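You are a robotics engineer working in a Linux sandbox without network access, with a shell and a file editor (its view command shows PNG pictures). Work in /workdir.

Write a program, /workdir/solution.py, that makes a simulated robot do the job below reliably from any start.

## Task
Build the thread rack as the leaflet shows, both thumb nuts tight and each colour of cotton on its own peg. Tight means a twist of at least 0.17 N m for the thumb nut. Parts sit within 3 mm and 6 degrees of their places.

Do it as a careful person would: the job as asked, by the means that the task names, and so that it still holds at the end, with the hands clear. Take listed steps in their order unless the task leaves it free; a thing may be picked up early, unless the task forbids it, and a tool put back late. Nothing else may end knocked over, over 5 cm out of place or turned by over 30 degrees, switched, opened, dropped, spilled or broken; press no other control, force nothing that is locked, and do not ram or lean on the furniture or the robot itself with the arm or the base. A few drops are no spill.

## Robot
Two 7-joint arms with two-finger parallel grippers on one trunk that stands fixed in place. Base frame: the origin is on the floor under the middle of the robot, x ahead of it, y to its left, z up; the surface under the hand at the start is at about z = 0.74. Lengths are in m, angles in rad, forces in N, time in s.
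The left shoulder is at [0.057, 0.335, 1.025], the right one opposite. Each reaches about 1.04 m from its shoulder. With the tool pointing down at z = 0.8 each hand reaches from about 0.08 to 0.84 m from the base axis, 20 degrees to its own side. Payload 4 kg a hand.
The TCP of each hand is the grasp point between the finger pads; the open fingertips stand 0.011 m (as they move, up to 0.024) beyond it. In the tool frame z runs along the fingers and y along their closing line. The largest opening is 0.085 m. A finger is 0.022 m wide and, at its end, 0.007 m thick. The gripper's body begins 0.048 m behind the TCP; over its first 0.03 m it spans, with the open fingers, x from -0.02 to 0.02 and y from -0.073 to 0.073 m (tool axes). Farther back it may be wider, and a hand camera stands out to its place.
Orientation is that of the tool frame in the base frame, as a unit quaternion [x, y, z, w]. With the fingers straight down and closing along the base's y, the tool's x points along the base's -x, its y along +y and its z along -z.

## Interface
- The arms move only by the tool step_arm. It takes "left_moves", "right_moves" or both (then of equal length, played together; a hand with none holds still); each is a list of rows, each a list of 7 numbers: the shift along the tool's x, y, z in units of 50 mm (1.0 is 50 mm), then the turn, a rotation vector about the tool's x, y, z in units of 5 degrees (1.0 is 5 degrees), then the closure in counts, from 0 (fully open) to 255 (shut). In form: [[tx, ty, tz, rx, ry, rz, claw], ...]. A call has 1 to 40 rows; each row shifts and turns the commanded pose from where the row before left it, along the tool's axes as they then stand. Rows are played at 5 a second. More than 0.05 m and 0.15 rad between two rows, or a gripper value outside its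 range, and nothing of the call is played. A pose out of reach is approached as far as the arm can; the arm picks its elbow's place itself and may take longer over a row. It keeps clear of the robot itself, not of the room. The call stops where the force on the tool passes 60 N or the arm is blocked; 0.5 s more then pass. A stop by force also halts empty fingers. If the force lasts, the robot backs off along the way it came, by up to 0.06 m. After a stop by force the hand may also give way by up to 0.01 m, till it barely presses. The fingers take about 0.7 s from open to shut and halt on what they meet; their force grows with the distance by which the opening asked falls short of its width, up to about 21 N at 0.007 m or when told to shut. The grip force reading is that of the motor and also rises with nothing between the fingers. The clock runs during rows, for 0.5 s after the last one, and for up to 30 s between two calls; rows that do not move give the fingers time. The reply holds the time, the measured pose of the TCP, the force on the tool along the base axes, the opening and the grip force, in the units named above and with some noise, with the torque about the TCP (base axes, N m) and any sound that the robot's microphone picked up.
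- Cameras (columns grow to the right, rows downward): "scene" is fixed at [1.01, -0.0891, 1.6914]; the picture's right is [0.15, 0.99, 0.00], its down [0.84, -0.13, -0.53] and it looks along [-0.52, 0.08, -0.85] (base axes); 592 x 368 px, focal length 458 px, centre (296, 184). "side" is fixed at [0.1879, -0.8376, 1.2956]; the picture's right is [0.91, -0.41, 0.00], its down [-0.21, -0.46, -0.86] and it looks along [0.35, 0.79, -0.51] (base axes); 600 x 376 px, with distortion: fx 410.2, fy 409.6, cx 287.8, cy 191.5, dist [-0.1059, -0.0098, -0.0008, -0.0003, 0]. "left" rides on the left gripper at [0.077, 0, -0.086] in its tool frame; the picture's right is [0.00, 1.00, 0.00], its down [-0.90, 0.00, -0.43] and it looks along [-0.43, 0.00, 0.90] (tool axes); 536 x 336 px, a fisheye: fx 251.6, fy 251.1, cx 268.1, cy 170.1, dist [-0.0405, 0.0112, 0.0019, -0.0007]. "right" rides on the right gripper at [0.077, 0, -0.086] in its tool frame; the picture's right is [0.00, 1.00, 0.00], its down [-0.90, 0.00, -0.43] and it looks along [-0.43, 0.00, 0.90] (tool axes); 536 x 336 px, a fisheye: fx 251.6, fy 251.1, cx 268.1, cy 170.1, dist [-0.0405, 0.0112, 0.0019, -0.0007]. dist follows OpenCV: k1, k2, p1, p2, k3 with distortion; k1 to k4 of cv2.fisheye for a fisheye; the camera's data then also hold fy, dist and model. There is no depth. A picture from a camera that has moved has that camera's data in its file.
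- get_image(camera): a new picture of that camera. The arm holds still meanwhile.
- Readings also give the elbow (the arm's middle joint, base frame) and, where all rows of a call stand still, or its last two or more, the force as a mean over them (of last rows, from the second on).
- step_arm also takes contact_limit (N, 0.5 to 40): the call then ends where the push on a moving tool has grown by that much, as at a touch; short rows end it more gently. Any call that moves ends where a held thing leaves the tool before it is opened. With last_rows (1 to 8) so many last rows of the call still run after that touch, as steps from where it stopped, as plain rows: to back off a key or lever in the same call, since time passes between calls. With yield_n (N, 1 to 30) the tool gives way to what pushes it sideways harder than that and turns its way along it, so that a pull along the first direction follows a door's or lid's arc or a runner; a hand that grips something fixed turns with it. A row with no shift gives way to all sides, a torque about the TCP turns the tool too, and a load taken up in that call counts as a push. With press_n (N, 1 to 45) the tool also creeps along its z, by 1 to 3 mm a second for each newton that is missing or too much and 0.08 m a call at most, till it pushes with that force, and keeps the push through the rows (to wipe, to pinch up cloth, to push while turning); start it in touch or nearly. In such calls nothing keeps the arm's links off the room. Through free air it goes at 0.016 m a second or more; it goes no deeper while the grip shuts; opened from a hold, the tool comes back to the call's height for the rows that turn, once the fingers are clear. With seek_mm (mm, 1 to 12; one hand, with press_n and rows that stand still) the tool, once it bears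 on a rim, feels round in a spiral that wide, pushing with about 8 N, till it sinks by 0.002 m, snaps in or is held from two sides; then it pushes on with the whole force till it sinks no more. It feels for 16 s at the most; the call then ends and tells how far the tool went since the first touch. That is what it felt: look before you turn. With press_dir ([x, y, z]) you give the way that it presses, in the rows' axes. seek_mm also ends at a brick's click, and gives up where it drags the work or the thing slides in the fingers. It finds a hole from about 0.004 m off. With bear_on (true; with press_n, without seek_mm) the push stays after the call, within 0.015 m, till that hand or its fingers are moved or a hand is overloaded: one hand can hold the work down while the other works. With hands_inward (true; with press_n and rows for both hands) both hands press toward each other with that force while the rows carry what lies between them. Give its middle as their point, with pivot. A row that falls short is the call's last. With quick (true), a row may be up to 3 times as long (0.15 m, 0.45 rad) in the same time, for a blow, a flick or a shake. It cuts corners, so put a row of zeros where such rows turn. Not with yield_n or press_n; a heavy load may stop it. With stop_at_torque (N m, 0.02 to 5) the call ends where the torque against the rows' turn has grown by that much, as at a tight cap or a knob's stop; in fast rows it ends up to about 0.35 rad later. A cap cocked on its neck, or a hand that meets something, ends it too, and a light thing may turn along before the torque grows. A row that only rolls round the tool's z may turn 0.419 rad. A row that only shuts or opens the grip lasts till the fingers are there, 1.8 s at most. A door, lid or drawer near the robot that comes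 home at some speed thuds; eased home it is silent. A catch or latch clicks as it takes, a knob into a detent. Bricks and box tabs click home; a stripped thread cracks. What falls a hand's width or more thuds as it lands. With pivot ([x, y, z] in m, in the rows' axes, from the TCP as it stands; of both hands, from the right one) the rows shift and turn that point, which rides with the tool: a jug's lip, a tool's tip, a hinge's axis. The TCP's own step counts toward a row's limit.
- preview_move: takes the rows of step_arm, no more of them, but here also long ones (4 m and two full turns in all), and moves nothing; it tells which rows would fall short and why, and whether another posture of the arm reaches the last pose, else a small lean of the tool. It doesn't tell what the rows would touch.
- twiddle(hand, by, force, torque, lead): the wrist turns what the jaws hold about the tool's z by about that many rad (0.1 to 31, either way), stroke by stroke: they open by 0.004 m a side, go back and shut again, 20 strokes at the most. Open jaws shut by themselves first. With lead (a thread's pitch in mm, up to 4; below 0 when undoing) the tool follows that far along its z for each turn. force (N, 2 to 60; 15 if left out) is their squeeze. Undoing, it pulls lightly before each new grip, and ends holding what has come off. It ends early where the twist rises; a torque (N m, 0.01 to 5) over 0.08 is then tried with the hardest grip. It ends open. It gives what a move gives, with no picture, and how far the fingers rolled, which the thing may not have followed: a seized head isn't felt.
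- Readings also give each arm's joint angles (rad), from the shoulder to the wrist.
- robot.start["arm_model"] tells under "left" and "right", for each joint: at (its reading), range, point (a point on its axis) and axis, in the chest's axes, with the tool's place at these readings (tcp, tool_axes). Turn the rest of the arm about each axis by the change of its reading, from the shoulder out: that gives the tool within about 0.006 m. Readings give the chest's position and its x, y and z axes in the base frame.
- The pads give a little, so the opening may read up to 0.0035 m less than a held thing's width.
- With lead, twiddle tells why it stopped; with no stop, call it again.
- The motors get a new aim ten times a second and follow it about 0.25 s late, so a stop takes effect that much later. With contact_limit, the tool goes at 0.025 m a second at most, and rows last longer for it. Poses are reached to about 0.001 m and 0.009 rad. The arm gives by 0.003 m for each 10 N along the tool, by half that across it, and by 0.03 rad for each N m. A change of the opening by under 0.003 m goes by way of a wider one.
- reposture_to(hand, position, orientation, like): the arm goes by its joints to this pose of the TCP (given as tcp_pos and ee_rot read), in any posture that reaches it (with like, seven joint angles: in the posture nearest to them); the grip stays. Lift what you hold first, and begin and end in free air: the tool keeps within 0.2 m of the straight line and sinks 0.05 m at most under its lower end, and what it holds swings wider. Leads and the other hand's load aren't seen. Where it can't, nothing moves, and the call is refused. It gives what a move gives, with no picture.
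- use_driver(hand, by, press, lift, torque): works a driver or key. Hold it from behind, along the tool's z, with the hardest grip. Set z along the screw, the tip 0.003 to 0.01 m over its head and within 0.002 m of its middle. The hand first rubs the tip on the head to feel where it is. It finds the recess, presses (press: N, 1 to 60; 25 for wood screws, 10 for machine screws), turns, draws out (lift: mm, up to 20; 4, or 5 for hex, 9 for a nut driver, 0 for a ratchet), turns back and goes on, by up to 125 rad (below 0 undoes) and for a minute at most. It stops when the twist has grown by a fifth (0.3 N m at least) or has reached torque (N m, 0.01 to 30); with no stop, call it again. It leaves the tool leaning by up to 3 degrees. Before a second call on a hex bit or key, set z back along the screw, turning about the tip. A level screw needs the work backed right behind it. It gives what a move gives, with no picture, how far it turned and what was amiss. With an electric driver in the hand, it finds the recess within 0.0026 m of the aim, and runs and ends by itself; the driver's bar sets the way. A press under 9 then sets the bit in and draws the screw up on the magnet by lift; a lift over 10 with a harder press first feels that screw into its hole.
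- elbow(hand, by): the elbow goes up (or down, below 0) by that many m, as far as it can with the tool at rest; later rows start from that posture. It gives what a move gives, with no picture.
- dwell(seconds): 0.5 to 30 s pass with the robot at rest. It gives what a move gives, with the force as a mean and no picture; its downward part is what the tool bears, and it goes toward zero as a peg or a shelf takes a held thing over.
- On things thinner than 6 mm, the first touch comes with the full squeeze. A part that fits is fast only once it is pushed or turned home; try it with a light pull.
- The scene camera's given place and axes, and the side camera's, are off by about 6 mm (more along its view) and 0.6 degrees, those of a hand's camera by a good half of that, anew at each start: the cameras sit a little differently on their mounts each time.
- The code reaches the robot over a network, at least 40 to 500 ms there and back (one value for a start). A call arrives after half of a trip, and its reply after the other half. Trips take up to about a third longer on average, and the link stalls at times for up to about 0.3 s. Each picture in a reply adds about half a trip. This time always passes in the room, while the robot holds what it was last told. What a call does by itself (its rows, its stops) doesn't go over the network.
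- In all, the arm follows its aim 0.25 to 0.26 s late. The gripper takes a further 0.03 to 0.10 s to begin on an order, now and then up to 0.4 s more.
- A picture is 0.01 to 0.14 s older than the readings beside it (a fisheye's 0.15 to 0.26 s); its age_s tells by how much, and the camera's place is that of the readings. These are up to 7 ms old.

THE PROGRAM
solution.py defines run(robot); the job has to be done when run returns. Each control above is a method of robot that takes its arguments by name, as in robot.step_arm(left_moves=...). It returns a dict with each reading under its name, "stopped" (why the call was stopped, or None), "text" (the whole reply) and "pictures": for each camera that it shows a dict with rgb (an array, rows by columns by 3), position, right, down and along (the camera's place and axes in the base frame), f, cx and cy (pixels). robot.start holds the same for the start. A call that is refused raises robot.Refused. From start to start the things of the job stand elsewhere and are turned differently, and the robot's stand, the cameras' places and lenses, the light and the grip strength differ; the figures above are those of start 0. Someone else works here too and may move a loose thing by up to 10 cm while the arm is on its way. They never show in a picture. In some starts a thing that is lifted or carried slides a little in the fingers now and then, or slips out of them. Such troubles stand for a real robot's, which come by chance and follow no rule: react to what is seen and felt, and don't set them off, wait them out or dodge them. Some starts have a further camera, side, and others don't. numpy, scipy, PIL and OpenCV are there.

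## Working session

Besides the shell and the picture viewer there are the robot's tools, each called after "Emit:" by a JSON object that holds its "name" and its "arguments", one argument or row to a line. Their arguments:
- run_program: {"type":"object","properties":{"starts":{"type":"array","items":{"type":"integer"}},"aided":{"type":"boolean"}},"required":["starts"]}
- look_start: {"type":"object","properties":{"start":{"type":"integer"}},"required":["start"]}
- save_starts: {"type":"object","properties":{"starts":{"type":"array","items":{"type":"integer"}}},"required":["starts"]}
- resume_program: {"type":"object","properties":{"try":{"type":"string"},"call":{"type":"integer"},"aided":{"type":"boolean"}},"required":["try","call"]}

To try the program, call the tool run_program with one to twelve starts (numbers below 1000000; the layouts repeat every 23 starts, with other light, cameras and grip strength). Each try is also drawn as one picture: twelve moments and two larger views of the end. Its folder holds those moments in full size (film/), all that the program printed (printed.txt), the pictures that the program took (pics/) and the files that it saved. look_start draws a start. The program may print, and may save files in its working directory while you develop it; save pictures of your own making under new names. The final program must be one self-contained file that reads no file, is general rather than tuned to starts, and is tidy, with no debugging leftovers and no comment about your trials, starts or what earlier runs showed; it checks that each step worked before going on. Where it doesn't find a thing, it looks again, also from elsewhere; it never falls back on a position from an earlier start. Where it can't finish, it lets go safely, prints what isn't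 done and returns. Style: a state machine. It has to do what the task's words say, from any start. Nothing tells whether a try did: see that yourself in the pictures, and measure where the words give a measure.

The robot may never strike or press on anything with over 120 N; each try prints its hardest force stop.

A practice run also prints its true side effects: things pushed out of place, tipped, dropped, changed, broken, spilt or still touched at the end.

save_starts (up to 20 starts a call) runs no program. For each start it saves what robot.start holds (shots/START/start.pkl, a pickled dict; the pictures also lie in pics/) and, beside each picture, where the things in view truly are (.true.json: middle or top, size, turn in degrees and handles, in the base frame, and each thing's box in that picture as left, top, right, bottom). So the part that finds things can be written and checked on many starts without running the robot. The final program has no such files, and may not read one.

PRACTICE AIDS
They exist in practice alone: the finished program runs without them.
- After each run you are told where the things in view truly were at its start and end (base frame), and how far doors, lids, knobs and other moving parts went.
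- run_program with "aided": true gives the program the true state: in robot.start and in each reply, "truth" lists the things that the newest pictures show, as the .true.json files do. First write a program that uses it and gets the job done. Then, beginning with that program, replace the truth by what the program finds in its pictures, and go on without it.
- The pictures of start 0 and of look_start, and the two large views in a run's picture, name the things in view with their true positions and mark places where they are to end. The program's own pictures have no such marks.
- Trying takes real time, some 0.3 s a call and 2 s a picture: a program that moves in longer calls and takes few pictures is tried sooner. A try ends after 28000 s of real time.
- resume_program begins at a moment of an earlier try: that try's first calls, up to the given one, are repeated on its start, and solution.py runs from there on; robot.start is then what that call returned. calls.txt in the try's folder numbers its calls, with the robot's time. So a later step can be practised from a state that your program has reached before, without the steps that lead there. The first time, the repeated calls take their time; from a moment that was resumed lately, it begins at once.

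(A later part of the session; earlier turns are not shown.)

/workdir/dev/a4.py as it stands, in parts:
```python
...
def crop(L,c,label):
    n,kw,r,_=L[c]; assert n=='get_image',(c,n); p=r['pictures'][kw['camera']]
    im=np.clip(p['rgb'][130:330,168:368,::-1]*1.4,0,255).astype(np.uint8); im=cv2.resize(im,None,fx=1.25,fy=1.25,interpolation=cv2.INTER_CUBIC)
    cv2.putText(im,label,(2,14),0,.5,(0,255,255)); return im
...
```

Emit:
{"name": "run_program", "arguments": {
  "starts": [3,6,8,10,17,21,1,4,9,13,16,22],
  "aided": false
}}

```text
start 3: the program ran to its end; ended at 947 s after 776 calls; force stops 0; side effects: none; picture: runs/027_start3/film.png
truly, at the start (base frame, m): rack base middle [0.348, -0.452, 0.753], turned -171.0 degrees; red cotton reel middle [0.545, -0.442, 0.76], turned 93.0 degrees; orange cotton reel middle [0.229, -0.27, 0.76], turned 155.0 degrees; yellow cotton reel middle [0.53, -0.261, 0.776], turned 118.0 degrees; pink cotton reel middle [0.336, -0.124, 0.776], turned 21.0 degrees; green cotton reel middle [0.223, -0.121, 0.76], turned 144.0 degrees; teal cotton reel middle [0.579, -0.129, 0.76], turned 92.0 degrees; blue cotton reel middle [0.28, -0.134, 0.776], turned -178.0 degrees; purple cotton reel middle [0.404, -0.121, 0.776], turned -122.0 degrees; white cotton reel middle [0.576, -0.085, 0.76], turned 53.0 degrees; grey cotton reel middle [0.286, -0.301, 0.776], turned 159.0 degrees; brown cotton reel middle [0.357, -0.291, 0.776], turned -144.0 degrees; black cotton reel middle [0.211, -0.208, 0.76], turned -15.0 degrees; dark tie bar middle [0.45, -0.195, 0.761], turned -90.0 degrees; stepped side middle [0.44, -0.751, 0.836], turned -179.0 degrees; stepped side middle [0.497, -0.75, 0.836],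 turned -179.0 degrees
truly, at the end (base frame, m): rack base middle [0.348, -0.452, 0.753], turned -171.0 degrees; red cotton reel middle [0.545, -0.442, 0.76], turned 93.0 degrees; orange cotton reel middle [0.229, -0.27, 0.76], turned 155.0 degrees; yellow cotton reel middle [0.53, -0.261, 0.776], turned 118.0 degrees; pink cotton reel middle [0.336, -0.124, 0.776], turned 21.0 degrees; green cotton reel middle [0.223, -0.121, 0.76], turned 144.0 degrees; teal cotton reel middle [0.579, -0.129, 0.76], turned 92.0 degrees; blue cotton reel middle [0.28, -0.134, 0.776], turned -178.0 degrees; purple cotton reel middle [0.404, -0.121, 0.776], turned -122.0 degrees; white cotton reel middle [0.576, -0.085, 0.76], turned 53.0 degrees; grey cotton reel middle [0.286, -0.301, 0.776], turned 159.0 degrees; brown cotton reel middle [0.357, -0.291, 0.776], turned -144.0 degrees; black cotton reel middle [0.211, -0.208, 0.76], turned -15.0 degrees; dark tie bar middle [0.52, -0.419, 0.795], turned -166.0 degrees; stepped side middle [0.249, -0.467, 0.842], turned -171.0 degrees; stepped side middle [0.447, -0.436, 0.842], turned -171.0 degrees
left side: LAB DROP
middle rail: LAB DROP
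tie bar: LAB DROP
tie bar: no way was found to carry the tie bar
tie bar: no way was found to carry the tie bar
tie bar: no way was found to carry the tie bar
tie bar: no way was found to carry the tie bar
tie bar: no way was found to carry the tie bar
tie bar: no way was found to carry the tie bar
tie bar: no way was found to carry the tie bar
tie bar: no way was found to carry the tie bar
Not done, or not in place: tie bar

start 6: the program ran to its end; ended at 838 s after 436 calls; force stops 0; side effects: none; picture: runs/027_start6/film.png
truly, at the start (base frame, m): rack base middle [0.478, -0.421, 0.753], turned 159.0 degrees; red cotton reel middle [0.574, -0.24, 0.776], turned -72.0 degrees; orange cotton reel middle [0.293, -0.289, 0.76], turned 77.0 degrees; yellow cotton reel middle [0.322, -0.054, 0.776], turned 124.0 degrees; pink cotton reel middle [0.339, -0.237, 0.776], turned -91.0 degrees; green cotton reel middle [0.267, -0.49, 0.76], turned 9.0 degrees; teal cotton reel middle [0.375, -0.144, 0.776], turned 11.0 degrees; blue cotton reel middle [0.272, -0.042, 0.76], turned -102.0 degrees; purple cotton reel middle [0.405, -0.226, 0.776], turned 156.0 degrees; white cotton reel middle [0.261, -0.208, 0.76], turned -151.0 degrees; grey cotton reel middle [0.294, -0.104, 0.776], turned -24.0 degrees; brown cotton reel middle [0.306, 0.015, 0.76], turned 48.0 degrees; black cotton reel middle [0.273, -0.34, 0.76], turned 81.0 degrees; dark tie bar middle [0.488, -0.114, 0.761], turned 95.0 degrees; stepped side middle [0.531, -0.712, 0.836], turned 175.0 degrees; stepped side middle [0.588, -0.717, 0.836], turned 175.0 degrees
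truly, at the end (base frame, m): rack base middle [0.478, -0.421, 0.753], turned 159.0 degrees; red cotton reel middle [0.574, -0.24, 0.776], turned -72.0 degrees; orange cotton reel middle [0.293, -0.289, 0.76], turned 77.0 degrees; yellow cotton reel middle [0.322, -0.054, 0.776], turned 124.0 degrees; pink cotton reel middle [0.339, -0.237, 0.776], turned -91.0 degrees; green cotton reel middle [0.267, -0.49, 0.76], turned 9.0 degrees; teal cotton reel middle [0.375, -0.144, 0.776], turned 11.0 degrees; blue cotton reel middle [0.272, -0.042, 0.76], turned -102.0 degrees; purple cotton reel middle [0.405, -0.226, 0.776], turned 156.0 degrees; white cotton reel middle [0.261, -0.208, 0.76], turned -151.0 degrees; grey cotton reel middle [0.294, -0.104, 0.776], turned -24.0 degrees; brown cotton reel middle [0.306, 0.015, 0.76], turned 48.0 degrees; black cotton reel middle [0.273, -0.34, 0.76], turned 81.0 degrees; dark tie bar middle [0.45, -0.494, 0.917], turned 158.0 degrees; stepped side middle [0.572, -0.457, 0.842], turned 159.0 degrees; stepped side middle [0.385, -0.384, 0.842], turned 159.0 degrees
left side: LAB DROP
right side: the side is not where it was
middle rail: LAB DROP
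tie bar: LAB DROP
The rack is built and both thumb nuts are tight.

start 8: the program ran to its end; ended at 854 s after 595 calls; force stops 0; side effects: none; picture: runs/027_start8/film.png
truly, at the start (base frame, m): rack base middle [0.382, -0.424, 0.753], turned -89.0 degrees; red cotton reel middle [0.209, -0.259, 0.76], turned 140.0 degrees; orange cotton reel middle [0.579, -0.177, 0.753], turned -106.0 degrees; yellow cotton reel middle [0.216, -0.14, 0.76], turned 33.0 degrees; pink cotton reel middle [0.611, -0.12, 0.76], turned 163.0 degrees; green cotton reel middle [0.555, -0.398, 0.76], turned 30.0 degrees; teal cotton reel middle [0.457, -0.079, 0.776], turned 168.0 degrees; blue cotton reel middle [0.274, -0.207, 0.776], turned 75.0 degrees; purple cotton reel middle [0.228, -0.2, 0.76], turned -177.0 degrees; white cotton reel middle [0.306, -0.071, 0.776], turned 44.0 degrees; grey cotton reel middle [0.435, -0.006, 0.76], turned -179.0 degrees; brown cotton reel middle [0.227, -0.411, 0.76], turned 157.0 degrees; black cotton reel middle [0.515, -0.042, 0.776], turned -115.0 degrees; dark tie bar middle [0.438, -0.227, 0.761], turned 168.0 degrees; stepped side middle [0.493, -0.738, 0.836], turned 180.0 degrees; stepped side middle [0.55, -0.739, 0.836], turned 180.0 degrees
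truly, at the end (base frame, m): rack base middle [0.382, -0.424, 0.753], turned -89.0 degrees; red cotton reel middle [0.209, -0.259, 0.76], turned 140.0 degrees; orange cotton reel middle [0.579, -0.177, 0.753], turned -106.0 degrees; yellow cotton reel middle [0.216, -0.14, 0.76], turned 33.0 degrees; pink cotton reel middle [0.611, -0.12, 0.76], turned 163.0 degrees; green cotton reel middle [0.555, -0.398, 0.76], turned 30.0 degrees; teal cotton reel middle [0.457, -0.079, 0.776], turned 168.0 degrees; blue cotton reel middle [0.274, -0.207, 0.776], turned 75.0 degrees; purple cotton reel middle [0.228, -0.2, 0.76], turned -177.0 degrees; white cotton reel middle [0.306, -0.071, 0.776], turned 44.0 degrees; grey cotton reel middle [0.435, -0.006, 0.76], turned -179.0 degrees; brown cotton reel middle [0.227, -0.411, 0.76], turned 157.0 degrees; black cotton reel middle [0.515, -0.042, 0.776], turned -115.0 degrees; dark tie bar middle [0.438, -0.227, 0.761], turned 168.0 degrees; stepped side middle [0.38, -0.324, 0.842], turned -89.0 degrees; stepped side middle [0.632, -0.769, 0.748], turned 0.0 degrees
right side: LAB DROP
right side: no way was found to carry the right side
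right side: no way was found to carry the right side
right side: no way was found to carry the right side
right side: no way was found to carry the right side
right side: no way was found to carry the right side
right side: no way was found to carry the right side
right side: no way was found to carry the right side
right side: no way was found to carry the right side
Not done, or not in place: right side, bottom rail, middle rail, top rail, tie bar

start 10: the program ran to its end; ended at 994 s after 651 calls; force stops 0; side effects: none; picture: runs/027_start10/film.png
truly, at the start (base frame, m): rack base middle [0.515, -0.359, 0.753], turned -86.0 degrees; red cotton reel middle [0.688, -0.036, 0.76], turned -103.0 degrees; orange cotton reel middle [0.674, -0.104, 0.76], turned -10.0 degrees; yellow cotton reel middle [0.352, -0.255, 0.76], turned 48.0 degrees; pink cotton reel middle [0.355, -0.403, 0.76], turned 83.0 degrees; green cotton reel middle [0.626, -0.174, 0.776], turned -85.0 degrees; teal cotton reel middle [0.451, -0.001, 0.776], turned 14.0 degrees; blue cotton reel middle [0.366, -0.026, 0.776], turned 122.0 degrees; purple cotton reel middle [0.417, -0.074, 0.776], turned -170.0 degrees; white cotton reel middle [0.475, 0.049, 0.76], turned 63.0 degrees; grey cotton reel middle [0.315, -0.009, 0.76], turned 121.0 degrees; brown cotton reel middle [0.31, -0.105, 0.76], turned -99.0 degrees; black cotton reel middle [0.419, 0.054, 0.76], turned -59.0 degrees; dark tie bar middle [0.55, -0.095, 0.761], turned -90.0 degrees; stepped side middle [0.556, -0.647, 0.836], turned 173.0 degrees; stepped side middle [0.613, -0.654, 0.836], turned 173.0 degrees
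truly, at the end (base frame, m): rack base middle [0.515, -0.359, 0.753], turned -86.0 degrees; red cotton reel middle [0.688, -0.036, 0.76], turned -103.0 degrees; orange cotton reel middle [0.674, -0.104, 0.76], turned -10.0 degrees; yellow cotton reel middle [0.352, -0.255, 0.76], turned 48.0 degrees; pink cotton reel middle [0.355, -0.403, 0.76], turned 83.0 degrees; green cotton reel middle [0.626, -0.174, 0.776], turned -85.0 degrees; teal cotton reel middle [0.451, -0.001, 0.776], turned 14.0 degrees; blue cotton reel middle [0.366, -0.026, 0.776], turned 122.0 degrees; purple cotton reel middle [0.417, -0.074, 0.776], turned -170.0 degrees; white cotton reel middle [0.475, 0.049, 0.76], turned 63.0 degrees; grey cotton reel middle [0.315, -0.009, 0.76], turned 121.0 degrees; brown cotton reel middle [0.31, -0.105, 0.76], turned -99.0 degrees; black cotton reel middle [0.419, 0.054, 0.76], turned -59.0 degrees; dark tie bar middle [0.55, -0.095, 0.761], turned -90.0 degrees; stepped side middle [0.594, -0.272, 0.773], turned 4.0 degrees; stepped side middle [0.508, -0.259, 0.842], turned -86.0 degrees
left side: LAB DROP
right side: no way was found to carry the right side
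right side: no way was found to carry the right side
right side: no way was found to carry the right side
right side: no way was found to carry the right side
right side: no way was found to carry the right side
right side: no way was found to carry the right side
right side: no way was found to carry the right side
right side: no way was found to carry the right side
right side: no way was found to carry the right side
Not done, or not in place: right side, bottom rail, middle rail, top rail, tie bar

start 17: the program ran to its end; ended at 1201 s after 738 calls; force stops 0; side effects: none; picture: runs/027_start17/film.png
truly, at the start (base frame, m): rack base middle [0.411, -0.383, 0.753], turned -88.0 degrees; red cotton reel middle [0.216, 0.032, 0.76], turned 154.0 degrees; orange cotton reel middle [0.216, -0.192, 0.76], turned 20.0 degrees; yellow cotton reel middle [0.582, -0.249, 0.753], turned 8.0 degrees; pink cotton reel middle [0.308, -0.149, 0.776], turned -40.0 degrees; green cotton reel middle [0.221, -0.252, 0.76], turned -20.0 degrees; teal cotton reel middle [0.407, -0.207, 0.776], turned 74.0 degrees; blue cotton reel middle [0.2, -0.019, 0.753], turned -88.0 degrees; purple cotton reel middle [0.492, 0.016, 0.776], turned -142.0 degrees; white cotton reel middle [0.367, 0.047, 0.76], turned 35.0 degrees; grey cotton reel middle [0.565, 0.01, 0.76], turned 97.0 degrees; brown cotton reel middle [0.561, -0.039, 0.76], turned -135.0 degrees; black cotton reel middle [0.271, -0.272, 0.76], turned 178.0 degrees; dark tie bar middle [0.45, -0.095, 0.761], turned -90.0 degrees; stepped side middle [0.469, -0.707, 0.836], turned 164.0 degrees; stepped side middle [0.524, -0.723, 0.836], turned 164.0 degrees
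truly, at the end (base frame, m): rack base middle [0.411, -0.383, 0.753], turned -88.0 degrees; red cotton reel middle [0.216, 0.032, 0.76], turned 154.0 degrees; orange cotton reel middle [0.216, -0.192, 0.76], turned 20.0 degrees; yellow cotton reel middle [0.582, -0.249, 0.753], turned 8.0 degrees; pink cotton reel middle [0.308, -0.149, 0.776], turned -40.0 degrees; green cotton reel middle [0.221, -0.252, 0.76], turned -20.0 degrees; teal cotton reel middle [0.407, -0.207, 0.776], turned 74.0 degrees; blue cotton reel middle [0.2, -0.019, 0.753], turned -88.0 degrees; purple cotton reel middle [0.492, 0.016, 0.776], turned -142.0 degrees; white cotton reel middle [0.367, 0.047, 0.76], turned 35.0 degrees; grey cotton reel middle [0.565, 0.01, 0.76], turned 97.0 degrees; brown cotton reel middle [0.561, -0.039, 0.76], turned -135.0 degrees; black cotton reel middle [0.271, -0.272, 0.76], turned 178.0 degrees; dark tie bar middle [0.45, -0.095, 0.761], turned -90.0 degrees; stepped side middle [0.644, -0.595, 0.81], turned -155.0 degrees; stepped side middle [0.409, -0.283, 0.842], turned -88.0 degrees
left side: LAB DROP
right side: no way was found to carry the right side
right side: no way was found to carry the right side
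right side: no way was found to carry the right side
right side: no way was found to carry the right side
right side: no way was found to carry the right side
right side: no way was found to carry the right side
right side: no way was found to carry the right side
right side: no way was found to carry the right side
right side: no way was found to carry the right side
Not done, or not in place: right side, bottom rail, middle rail, top rail, tie bar

start 21: the program ran to its end; ended at 1068 s after 836 calls; force stops 0; side effects: none; picture: runs/027_start21/film.png
truly, at the start (base frame, m): rack base middle [0.466, -0.433, 0.753], turned -88.0 degrees; red cotton reel middle [0.468, -0.004, 0.76], turned -92.0 degrees; orange cotton reel middle [0.413, -0.292, 0.753], turned 11.0 degrees; yellow cotton reel middle [0.258, -0.201, 0.76], turned 156.0 degrees; pink cotton reel middle [0.373, -0.188, 0.776], turned 140.0 degrees; green cotton reel middle [0.542, -0.198, 0.776], turned 100.0 degrees; teal cotton reel middle [0.553, -0.011, 0.76], turned 67.0 degrees; blue cotton reel middle [0.626, -0.068, 0.76], turned 17.0 degrees; purple cotton reel middle [0.319, -0.009, 0.76], turned 162.0 degrees; white cotton reel middle [0.615, -0.422, 0.76], turned -135.0 degrees; grey cotton reel middle [0.417, -0.056, 0.776], turned -68.0 degrees; brown cotton reel middle [0.298, -0.364, 0.76], turned -163.0 degrees; black cotton reel middle [0.446, -0.153, 0.776], turned -147.0 degrees; dark tie bar middle [0.5, -0.145, 0.761], turned -90.0 degrees; stepped side middle [0.53, -0.762, 0.836], turned 178.0 degrees; stepped side middle [0.587, -0.765, 0.836], turned 178.0 degrees
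truly, at the end (base frame, m): rack base middle [0.466, -0.433, 0.753], turned -88.0 degrees; red cotton reel middle [0.468, -0.004, 0.76], turned -92.0 degrees; orange cotton reel middle [0.413, -0.292, 0.753], turned 11.0 degrees; yellow cotton reel middle [0.258, -0.201, 0.76], turned 156.0 degrees; pink cotton reel middle [0.373, -0.188, 0.776], turned 140.0 degrees; green cotton reel middle [0.542, -0.198, 0.776], turned 100.0 degrees; teal cotton reel middle [0.553, -0.011, 0.76], turned 67.0 degrees; blue cotton reel middle [0.626, -0.068, 0.76], turned 17.0 degrees; purple cotton reel middle [0.319, -0.009, 0.76], turned 162.0 degrees; white cotton reel middle [0.633, -0.424, 0.76], turned -134.0 degrees; grey cotton reel middle [0.417, -0.056, 0.776], turned -68.0 degrees; brown cotton reel middle [0.298, -0.364, 0.76], turned -163.0 degrees; black cotton reel middle [0.446, -0.153, 0.776], turned -147.0 degrees; dark tie bar middle [0.549, -0.37, 0.827], turned 138.0 degrees; stepped side middle [0.462, -0.333, 0.842], turned -88.0 degrees; stepped side middle [0.47, -0.533, 0.842], turned -88.0 degrees
right side: LAB DROP
bottom rail: LAB DROP
tie bar: LAB DROP
tie bar: no way was found to carry the tie bar
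tie bar: no way was found to carry the tie bar
tie bar: no way was found to carry the tie bar
tie bar: no way was found to carry the tie bar
tie bar: no way was found to carry the tie bar
tie bar: no way was found to carry the tie bar
tie bar: no way was found to carry the tie bar
tie bar: no way was found to carry the tie bar
Not done, or not in place: tie bar

start 1: the program ran to its end; ended at 1194 s after 730 calls; force stops 0; side effects: none; picture: runs/027_start1/film.png
truly, at the start (base frame, m): rack base middle [0.682, 0.062, 0.753], turned 56.0 degrees; red cotton reel middle [0.636, 0.306, 0.76], turned -126.0 degrees; orange cotton reel middle [0.427, 0.124, 0.776], turned 50.0 degrees; yellow cotton reel middle [0.592, 0.414, 0.76], turned -164.0 degrees; pink cotton reel middle [0.515, 0.203, 0.776], turned -85.0 degrees; green cotton reel middle [0.524, 0.096, 0.753], turned 41.0 degrees; teal cotton reel middle [0.366, 0.294, 0.776], turned 110.0 degrees; blue cotton reel middle [0.339, 0.236, 0.776], turned -25.0 degrees; purple cotton reel middle [0.508, 0.449, 0.76], turned 56.0 degrees; white cotton reel middle [0.368, 0.137, 0.776], turned -161.0 degrees; grey cotton reel middle [0.397, 0.063, 0.76], turned -50.0 degrees; brown cotton reel middle [0.395, 0.177, 0.776], turned 124.0 degrees; black cotton reel middle [0.297, 0.285, 0.76], turned 172.0 degrees; dark tie bar middle [0.501, 0.289, 0.761], turned -48.0 degrees; stepped side middle [0.878, -0.126, 0.836], turned -136.0 degrees; stepped side middle [0.919, -0.086, 0.836], turned -136.0 degrees
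truly, at the end (base frame, m): rack base middle [0.682, 0.062, 0.753], turned 56.0 degrees; red cotton reel middle [0.636, 0.306, 0.76], turned -126.0 degrees; orange cotton reel middle [0.427, 0.124, 0.776], turned 50.0 degrees; yellow cotton reel middle [0.592, 0.414, 0.76], turned -164.0 degrees; pink cotton reel middle [0.515, 0.203, 0.776], turned -85.0 degrees; green cotton reel middle [0.524, 0.096, 0.753], turned 41.0 degrees; teal cotton reel middle [0.366, 0.294, 0.776], turned 110.0 degrees; blue cotton reel middle [0.339, 0.236, 0.776], turned -25.0 degrees; purple cotton reel middle [0.508, 0.449, 0.76], turned 56.0 degrees; white cotton reel middle [0.368, 0.137, 0.776], turned -161.0 degrees; grey cotton reel middle [0.397, 0.063, 0.76], turned -50.0 degrees; brown cotton reel middle [0.395, 0.177, 0.776], turned 124.0 degrees; black cotton reel middle [0.297, 0.285, 0.76], turned 172.0 degrees; dark tie bar middle [0.501, 0.289, 0.761], turned -48.0 degrees; stepped side middle [0.622, -0.025, 0.843], turned 56.0 degrees; stepped side middle [0.687, -0.024, 0.823], turned -121.0 degrees
right side: LAB DROP
right side: no right side is in sight
right side: no right side is in sight
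right side: no right side is in sight
right side: no right side is in sight
right side: no right side is in sight
right side: no right side is in sight
right side: no right side is in sight
right side: no way was found to carry the right side
Not done, or not in place: right side, bottom rail, middle rail, top rail, tie bar

start 4: the program ran to its end; ended at 670 s after 439 calls; force stops 0; side effects: none; picture: runs/027_start4/film.png
truly, at the start (base frame, m): rack base middle [0.701, -0.048, 0.753], turned -48.0 degrees; red cotton reel middle [0.648, 0.281, 0.76], turned -158.0 degrees; orange cotton reel middle [0.554, 0.245, 0.776], turned 119.0 degrees; yellow cotton reel middle [0.552, -0.119, 0.76], turned 56.0 degrees; pink cotton reel middle [0.728, 0.127, 0.76], turned -21.0 degrees; green cotton reel middle [0.612, -0.162, 0.76], turned 151.0 degrees; teal cotton reel middle [0.306, 0.073, 0.76], turned -106.0 degrees; blue cotton reel middle [0.441, 0.071, 0.776], turned 78.0 degrees; purple cotton reel middle [0.374, 0.231, 0.76], turned 73.0 degrees; white cotton reel middle [0.433, 0.003, 0.776], turned -90.0 degrees; grey cotton reel middle [0.383, 0.12, 0.776], turned 14.0 degrees; brown cotton reel middle [0.576, 0.329, 0.76], turned 160.0 degrees; black cotton reel middle [0.502, -0.085, 0.76], turned 0.0 degrees; dark tie bar middle [0.527, 0.18, 0.761], turned -45.0 degrees; stepped side middle [0.948, -0.203, 0.836], turned -132.0 degrees; stepped side middle [0.986, -0.16, 0.836], turned -132.0 degrees
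truly, at the end (base frame, m): rack base middle [0.701, -0.048, 0.753], turned -48.0 degrees; red cotton reel middle [0.648, 0.281, 0.76], turned -158.0 degrees; orange cotton reel middle [0.554, 0.245, 0.776], turned 119.0 degrees; yellow cotton reel middle [0.552, -0.119, 0.76], turned 56.0 degrees; pink cotton reel middle [0.728, 0.127, 0.76], turned -21.0 degrees; green cotton reel middle [0.612, -0.162, 0.76], turned 151.0 degrees; teal cotton reel middle [0.306, 0.073, 0.76], turned -106.0 degrees; blue cotton reel middle [0.441, 0.071, 0.776], turned 79.0 degrees; purple cotton reel middle [0.374, 0.231, 0.76], turned 73.0 degrees; white cotton reel middle [0.433, 0.003, 0.776], turned -90.0 degrees; grey cotton reel middle [0.383, 0.12, 0.776], turned 14.0 degrees; brown cotton reel middle [0.576, 0.329, 0.76], turned 160.0 degrees; black cotton reel middle [0.502, -0.085, 0.76], turned 0.0 degrees; dark tie bar middle [0.759, 0.003, 0.917], turned -48.0 degrees; stepped side middle [0.768, -0.122, 0.842], turned -48.0 degrees; stepped side middle [0.634, 0.026, 0.842], turned -48.0 degrees
right side: LAB DROP
middle rail: LAB DROP
tie bar: LAB DROP
The rack is built and both thumb nuts are tight.

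start 9: the program ran to its end; ended at 1434 s after 787 calls; force stops 0; side effects: none; picture: runs/027_start9/film.png
truly, at the start (base frame, m): rack base middle [0.659, 0.061, 0.753], turned -48.0 degrees; red cotton reel middle [0.751, 0.164, 0.76], turned 23.0 degrees; orange cotton reel middle [0.503, 0.211, 0.776], turned 131.0 degrees; yellow cotton reel middle [0.534, 0.431, 0.753], turned -37.0 degrees; pink cotton reel middle [0.421, 0.239, 0.776], turned 121.0 degrees; green cotton reel middle [0.441, 0.137, 0.776], turned -180.0 degrees; teal cotton reel middle [0.603, 0.329, 0.76], turned -9.0 degrees; blue cotton reel middle [0.317, 0.146, 0.76], turned -106.0 degrees; purple cotton reel middle [0.373, 0.208, 0.776], turned 158.0 degrees; white cotton reel middle [0.248, 0.193, 0.76], turned -122.0 degrees; grey cotton reel middle [0.47, 0.489, 0.753], turned -37.0 degrees; brown cotton reel middle [0.46, -0.012, 0.76], turned 108.0 degrees; black cotton reel middle [0.685, 0.233, 0.76], turned 162.0 degrees; dark tie bar middle [0.491, 0.286, 0.761], turned -45.0 degrees; stepped side middle [0.934, -0.134, 0.836], turned -145.0 degrees; stepped side middle [0.981, -0.101, 0.836], turned -145.0 degrees
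truly, at the end (base frame, m): rack base middle [0.659, 0.061, 0.753], turned -48.0 degrees; red cotton reel middle [0.751, 0.164, 0.76], turned 23.0 degrees; orange cotton reel middle [0.503, 0.211, 0.776], turned 131.0 degrees; yellow cotton reel middle [0.534, 0.431, 0.753], turned -37.0 degrees; pink cotton reel middle [0.421, 0.239, 0.776], turned 121.0 degrees; green cotton reel middle [0.441, 0.137, 0.776], turned -180.0 degrees; teal cotton reel middle [0.603, 0.329, 0.76], turned -9.0 degrees; blue cotton reel middle [0.317, 0.146, 0.76], turned -106.0 degrees; purple cotton reel middle [0.373, 0.208, 0.776], turned 158.0 degrees; white cotton reel middle [0.248, 0.193, 0.76], turned -122.0 degrees; grey cotton reel middle [0.47, 0.489, 0.753], turned -37.0 degrees; brown cotton reel middle [0.46, -0.012, 0.76], turned 108.0 degrees; black cotton reel middle [0.685, 0.233, 0.76], turned 162.0 degrees; dark tie bar middle [0.491, 0.286, 0.761], turned -45.0 degrees; stepped side middle [0.591, 0.135, 0.842], turned -47.0 degrees; stepped side middle [0.649, -0.026, 0.77], turned -138.0 degrees
right side: LAB DROP
right side: no right side is in sight
right side: no right side is in sight
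right side: no right side is in sight
right side: no right side is in sight
right side: the side is not where it was
right side: no right side is in sight
right side: no right side is in sight
right side: the side could not be grasped
Not done, or not in place: right side, bottom rail, middle rail, top rail, tie bar

start 13: the program ran to its end; ended at 839 s after 556 calls; force stops 0; side effects: tr rail1 is still touched; picture: runs/027_start13/film.png
truly, at the start (base frame, m): rack base middle [0.658, -0.01, 0.753], turned -39.0 degrees; red cotton reel middle [0.231, 0.155, 0.76], turned 165.0 degrees; orange cotton reel middle [0.338, 0.034, 0.76], turned -55.0 degrees; yellow cotton reel middle [0.46, -0.049, 0.76], turned 49.0 degrees; pink cotton reel middle [0.739, 0.136, 0.76], turned 68.0 degrees; green cotton reel middle [0.553, 0.344, 0.753], turned -45.0 degrees; teal cotton reel middle [0.299, 0.071, 0.76], turned -94.0 degrees; blue cotton reel middle [0.325, 0.249, 0.76], turned -140.0 degrees; purple cotton reel middle [0.542, -0.174, 0.76], turned 61.0 degrees; white cotton reel middle [0.496, -0.091, 0.76], turned 155.0 degrees; grey cotton reel middle [0.653, 0.221, 0.76], turned -115.0 degrees; brown cotton reel middle [0.322, 0.13, 0.776], turned 149.0 degrees; black cotton reel middle [0.369, 0.107, 0.776], turned -135.0 degrees; dark tie bar middle [0.491, 0.216, 0.761], turned -45.0 degrees; stepped side middle [0.91, -0.181, 0.836], turned -138.0 degrees; stepped side middle [0.953, -0.143, 0.836], turned -138.0 degrees
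truly, at the end (base frame, m): rack base middle [0.657, -0.01, 0.753], turned -39.0 degrees; red cotton reel middle [0.231, 0.155, 0.76], turned 165.0 degrees; orange cotton reel middle [0.338, 0.034, 0.76], turned -55.0 degrees; yellow cotton reel middle [0.46, -0.049, 0.76], turned 49.0 degrees; pink cotton reel middle [0.739, 0.136, 0.76], turned 68.0 degrees; green cotton reel middle [0.553, 0.344, 0.753], turned -45.0 degrees; teal cotton reel middle [0.299, 0.071, 0.76], turned -94.0 degrees; blue cotton reel middle [0.325, 0.249, 0.76], turned -140.0 degrees; purple cotton reel middle [0.542, -0.174, 0.76], turned 61.0 degrees; white cotton reel middle [0.496, -0.091, 0.76], turned 155.0 degrees; grey cotton reel middle [0.653, 0.221, 0.76], turned -115.0 degrees; brown cotton reel middle [0.322, 0.13, 0.776], turned 149.0 degrees; black cotton reel middle [0.369, 0.107, 0.776], turned -135.0 degrees; dark tie bar middle [0.491, 0.216, 0.761], turned -45.0 degrees; stepped side middle [0.579, 0.052, 0.842], turned -39.0 degrees; stepped side middle [0.735, -0.073, 0.842], turned -39.0 degrees
right side: LAB DROP
middle rail: LAB DROP
middle rail: the base is not where it was
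middle rail: the base is not where it was
middle rail: the base is not where it was
middle rail: the base is not where it was
middle rail: the base is not where it was
middle rail: the base is not where it was
middle rail: the base is not where it was
middle rail: the base is not where it was
the right hand did not reach its goal
Not done, or not in place: middle rail, top rail, tie bar

start 16: the program ran to its end; ended at 1470 s after 944 calls; force stops 0; side effects: none; picture: runs/027_start16/film.png
truly, at the start (base frame, m): rack base middle [0.708, 0.117, 0.753], turned -41.0 degrees; red cotton reel middle [0.368, 0.355, 0.76], turned 80.0 degrees; orange cotton reel middle [0.444, 0.093, 0.76], turned 154.0 degrees; yellow cotton reel middle [0.545, 0.03, 0.76], turned -52.0 degrees; pink cotton reel middle [0.529, 0.291, 0.776], turned 121.0 degrees; green cotton reel middle [0.524, 0.177, 0.776], turned -166.0 degrees; teal cotton reel middle [0.398, 0.204, 0.776], turned 138.0 degrees; blue cotton reel middle [0.339, 0.188, 0.76], turned -60.0 degrees; purple cotton reel middle [0.559, -0.023, 0.76], turned 149.0 degrees; white cotton reel middle [0.412, 0.411, 0.76], turned -179.0 degrees; grey cotton reel middle [0.298, 0.298, 0.76], turned -19.0 degrees; brown cotton reel middle [0.499, 0.058, 0.76], turned -141.0 degrees; black cotton reel middle [0.402, 0.291, 0.776], turned 32.0 degrees; dark tie bar middle [0.57, 0.447, 0.758], turned 9.0 degrees; stepped side middle [0.973, -0.081, 0.836], turned -141.0 degrees; stepped side middle [1.018, -0.045, 0.836], turned -141.0 degrees
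truly, at the end (base frame, m): rack base middle [0.709, 0.117, 0.753], turned -41.0 degrees; red cotton reel middle [0.368, 0.355, 0.76], turned 80.0 degrees; orange cotton reel middle [0.444, 0.093, 0.76], turned 154.0 degrees; yellow cotton reel middle [0.545, 0.03, 0.76], turned -52.0 degrees; pink cotton reel middle [0.529, 0.291, 0.776], turned 121.0 degrees; green cotton reel middle [0.524, 0.177, 0.776], turned -166.0 degrees; teal cotton reel middle [0.398, 0.204, 0.776], turned 138.0 degrees; blue cotton reel middle [0.339, 0.188, 0.76], turned -60.0 degrees; purple cotton reel middle [0.559, -0.023, 0.76], turned 149.0 degrees; white cotton reel middle [0.412, 0.411, 0.76], turned -179.0 degrees; grey cotton reel middle [0.298, 0.298, 0.76], turned -19.0 degrees; brown cotton reel middle [0.499, 0.058, 0.76], turned -141.0 degrees; black cotton reel middle [0.402, 0.291, 0.776], turned 32.0 degrees; dark tie bar middle [0.57, 0.447, 0.758], turned 9.0 degrees; stepped side middle [0.633, 0.183, 0.842], turned -41.0 degrees; stepped side middle [0.785, 0.05, 0.843], turned -41.0 degrees
right side: LAB DROP
bottom rail: LAB DROP
bottom rail: the rail does not sit in its place
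bottom rail: the rail does not sit in its place
bottom rail: the rail does not sit in its place
bottom rail: the rail does not sit in its place
bottom rail: the rail does not sit in its place
bottom rail: the rail does not sit in its place
bottom rail: the rail does not sit in its place
bottom rail: the rail does not sit in its place
Not done, or not in place: bottom rail, middle rail, top rail, tie bar

start 22: the program ran to its end; ended at 1281 s after 874 calls; force stops 0; side effects: none; picture: runs/027_start22/film.png
truly, at the start (base frame, m): rack base middle [0.689, 0.025, 0.753], turned -45.0 degrees; red cotton reel middle [0.559, -0.11, 0.76], turned -168.0 degrees; orange cotton reel middle [0.535, -0.017, 0.76], turned 178.0 degrees; yellow cotton reel middle [0.596, -0.073, 0.76], turned 37.0 degrees; pink cotton reel middle [0.666, 0.351, 0.76], turned 45.0 degrees; green cotton reel middle [0.599, 0.343, 0.76], turned -40.0 degrees; teal cotton reel middle [0.416, 0.346, 0.76], turned -88.0 degrees; blue cotton reel middle [0.309, 0.235, 0.76], turned 65.0 degrees; purple cotton reel middle [0.593, 0.123, 0.766], turned 51.0 degrees; white cotton reel middle [0.635, 0.301, 0.76], turned -6.0 degrees; grey cotton reel middle [0.432, 0.063, 0.776], turned 14.0 degrees; brown cotton reel middle [0.277, 0.199, 0.76], turned -51.0 degrees; black cotton reel middle [0.361, 0.083, 0.76], turned 150.0 degrees; dark tie bar middle [0.527, 0.251, 0.761], turned -45.0 degrees; stepped side middle [0.937, -0.143, 0.836], turned -130.0 degrees; stepped side middle [0.974, -0.099, 0.836], turned -130.0 degrees
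truly, at the end (base frame, m): rack base middle [0.689, 0.025, 0.753], turned -45.0 degrees; red cotton reel middle [0.559, -0.11, 0.76], turned -168.0 degrees; orange cotton reel middle [0.535, -0.017, 0.76], turned 178.0 degrees; yellow cotton reel middle [0.596, -0.073, 0.76], turned 37.0 degrees; pink cotton reel middle [0.666, 0.351, 0.76], turned 45.0 degrees; green cotton reel middle [0.599, 0.343, 0.76], turned -40.0 degrees; teal cotton reel middle [0.416, 0.346, 0.76], turned -88.0 degrees; blue cotton reel middle [0.309, 0.235, 0.76], turned 65.0 degrees; purple cotton reel middle [0.593, 0.123, 0.766], turned 50.0 degrees; white cotton reel middle [0.635, 0.301, 0.76], turned -6.0 degrees; grey cotton reel middle [0.432, 0.063, 0.776], turned 14.0 degrees; brown cotton reel middle [0.277, 0.199, 0.76], turned -51.0 degrees; black cotton reel middle [0.361, 0.083, 0.76], turned 150.0 degrees; dark tie bar middle [0.527, 0.251, 0.761], turned -45.0 degrees; stepped side middle [0.619, 0.095, 0.842], turned -45.0 degrees; stepped side middle [0.761, -0.046, 0.842], turned -45.0 degrees
right side: LAB DROP
top rail: LAB DROP
top rail: the rail is not where it was
top rail: the rail is not where it was
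top rail: the rail is not where it was
top rail: the rail is not where it was
top rail: no way was found to carry the top rail
top rail: no way was found to carry the top rail
top rail: no top rail is in sight
top rail: no top rail is in sight
Not done, or not in place: top rail, tie bar
```

```bash
cd /workdir; python3 - <<'EOF'
from PIL import Image, ImageDraw
import glob
S=[8,10,17,1,9,13,16,22,3,21]
import numpy as np
ims=[]
for s in S:
    f=sorted(glob.glob(f'/workdir/runs/027_start{s}/film/*.png'))[-1]
    im=Image.open(f).convert('RGB'); w,h=im.size
    c=im.crop((int(w*.28),int(h*.2),int(w*.82),int(h*.95))).resize((460,400),Image.LANCZOS)
    c=Image.fromarray(np.clip(np.array(c)*1.35,0,255).astype('uint8'))
    ImageDraw.Draw(c).text((4,4),str(s),fill='yellow'); ims.append(c)
o=Image.new('RGB',(460*4,1200))
for i,c in enumerate(ims): o.paste(c,(460*(i%4),400*(i//4)))
o.save('/workdir/v/a.png')
EOF
for s in 8 10 17 1 9; do echo "--- $s"; grep -E "DROP|found|plan .* pitch" runs/027_start$s/notes.txt | tail -n +5 | cut -c1-150 | head -9; done
```

```text
--- 8
 205.7 c123 p50 plan left side right 2.84 pitch 0.08 grip [  0.   78.  157.7] from [ 492.8 -738.5  836.4] stop None
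 267.4 c150 p58 plan right side right 1.67 pitch 14.97 grip [ 0.  23.2 82.4] from [ 550.  -738.5  836.4] stop None
 285.8 c160 p60 DROP right side 6 34 [ 543.8 -709.   928.8]
 290.2 c163 p60 TROUBLE LAB DROP
 307.8 c178 p67 found side 1 [(0.72, [632, -768, 747], 100)]
 307.8 c178 p67 TROUBLE no way was found to carry the right side
 378.6 c234 p95 TROUBLE no way was found to carry the right side
 449.8 c291 p123 TROUBLE no way was found to carry the right side
 536.0 c355 p151 TROUBLE no way was found to carry the right side
--- 10
 249.3 c130 p52 found rail 1 [(0.64, [326, -564, 765], 33)]
 249.3 c130 p52 plan left side right 2.20 pitch 0.07 grip [  0.   78.  157.7] from [ 556.1 -647.4  836.5] stop None
 272.6 c139 p54 DROP left side 14 20 [ 549.2 -360.   932.3]
 277.2 c142 p54 TROUBLE LAB DROP
 297.2 c157 p61 found side 1 [(0.71, [594, -272, 772], 90)]
 297.2 c157 p61 plan left side right 2.36 pitch 15.16 grip [  3.7  78.  148.8] from [ 612.6 -654.3  836.6] stop None
 345.2 c182 p69 TROUBLE no way was found to carry the right side
 422.6 c240 p97 TROUBLE no way was found to carry the right side
 500.4 c298 p125 TROUBLE no way was found to carry the right side
--- 17
 258.2 c135 p54 found reel 1 [(0.5, [582, -248, 753], 89)]
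 258.2 c135 p54 found thumb nut 1 [(0.53, [281, 15, 764], 0)]
 258.2 c135 p54 plan left side right 2.64 pitch 0.15 grip [  0.   78.  157.7] from [ 469.6 -706.1  836.6] stop None
 295.0 c147 p56 DROP left side 12 22 [ 487.4 -446.4  956.1]
 299.5 c150 p56 TROUBLE LAB DROP
 319.8 c166 p63 found side 1 []
 405.0 c223 p91 found side 1 [(0.33, [106, -552, 745], 89)]
 405.0 c223 p91 plan left side right 2.37 pitch 15.24 grip [  3.7  78.  148.8] from [ 524.3 -722.4  836.5] stop None
 485.0 c250 p99 TROUBLE no way was found to carry the right side
--- 1
 224.5 c138 p52 found rail 1 [(0.79, [625, -168, 772], 6)]
 224.5 c138 p52 plan left side left 4.36 pitch 59.95 grip [-0.  16.7 77.4] from [ 878.2 -125.8  836.7] stop [630.5  53.1 766. ]
 261.1 c157 p56 plan left side left 1.63 pitch 0.00 grip [ 0.   0.  56.7] from [630.9  51.7 856.5] stop None
 300.6 c184 p64 plan right side left 5.30 pitch 60.05 grip [ 0.   0.7 57.4] from [919.8 -86.1 836.9] stop [505.1 -27.3 740. ]
 333.5 c202 p68 plan right side left 2.43 pitch 15.00 grip [ -3.7  78.  148.8] from [504.7 -27.3 830.5] stop None
 380.5 c222 p70 DROP right side 14 25 [ 568.     0.3 1065.6]
 384.2 c225 p70 TROUBLE LAB DROP
 398.6 c240 p77 found side 1 []
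 475.8 c301 p105 found side 1 []
--- 9
 257.9 c148 p60 found rail 1 [(0.67, [702, -217, 764], 31)]
 257.9 c148 p60 found reel 2 [(0.51, [534, 429, 753], 89), (0.43, [470, 488, 753], 90)]
 257.9 c148 p60 found thumb nut 2 [(0.48, [416, 88, 764], 0), (0.46, [337, 331, 748], 0)]
 257.9 c148 p60 plan left side left 6.34 pitch 60.07 grip [  0.  -45.7  57.4] from [ 933.6 -133.5  836.5] stop None
 315.8 c176 p68 plan right side right 7.20 pitch 75.33 grip [ 13.8  78.  138.7] from [ 981.1 -101.6  836.4] stop [ 582.7 -125.6  740. ]
 364.5 c201 p72 plan right side right 1.49 pitch 30.00 grip [ 0.  14.6 91.7] from [ 583.6 -125.7  830.5] stop None
 410.2 c221 p74 DROP right side 5 16 [ 611.1 -100.2  936. ]
 414.2 c224 p74 TROUBLE LAB DROP
 433.4 c242 p81 found side 1 []
```

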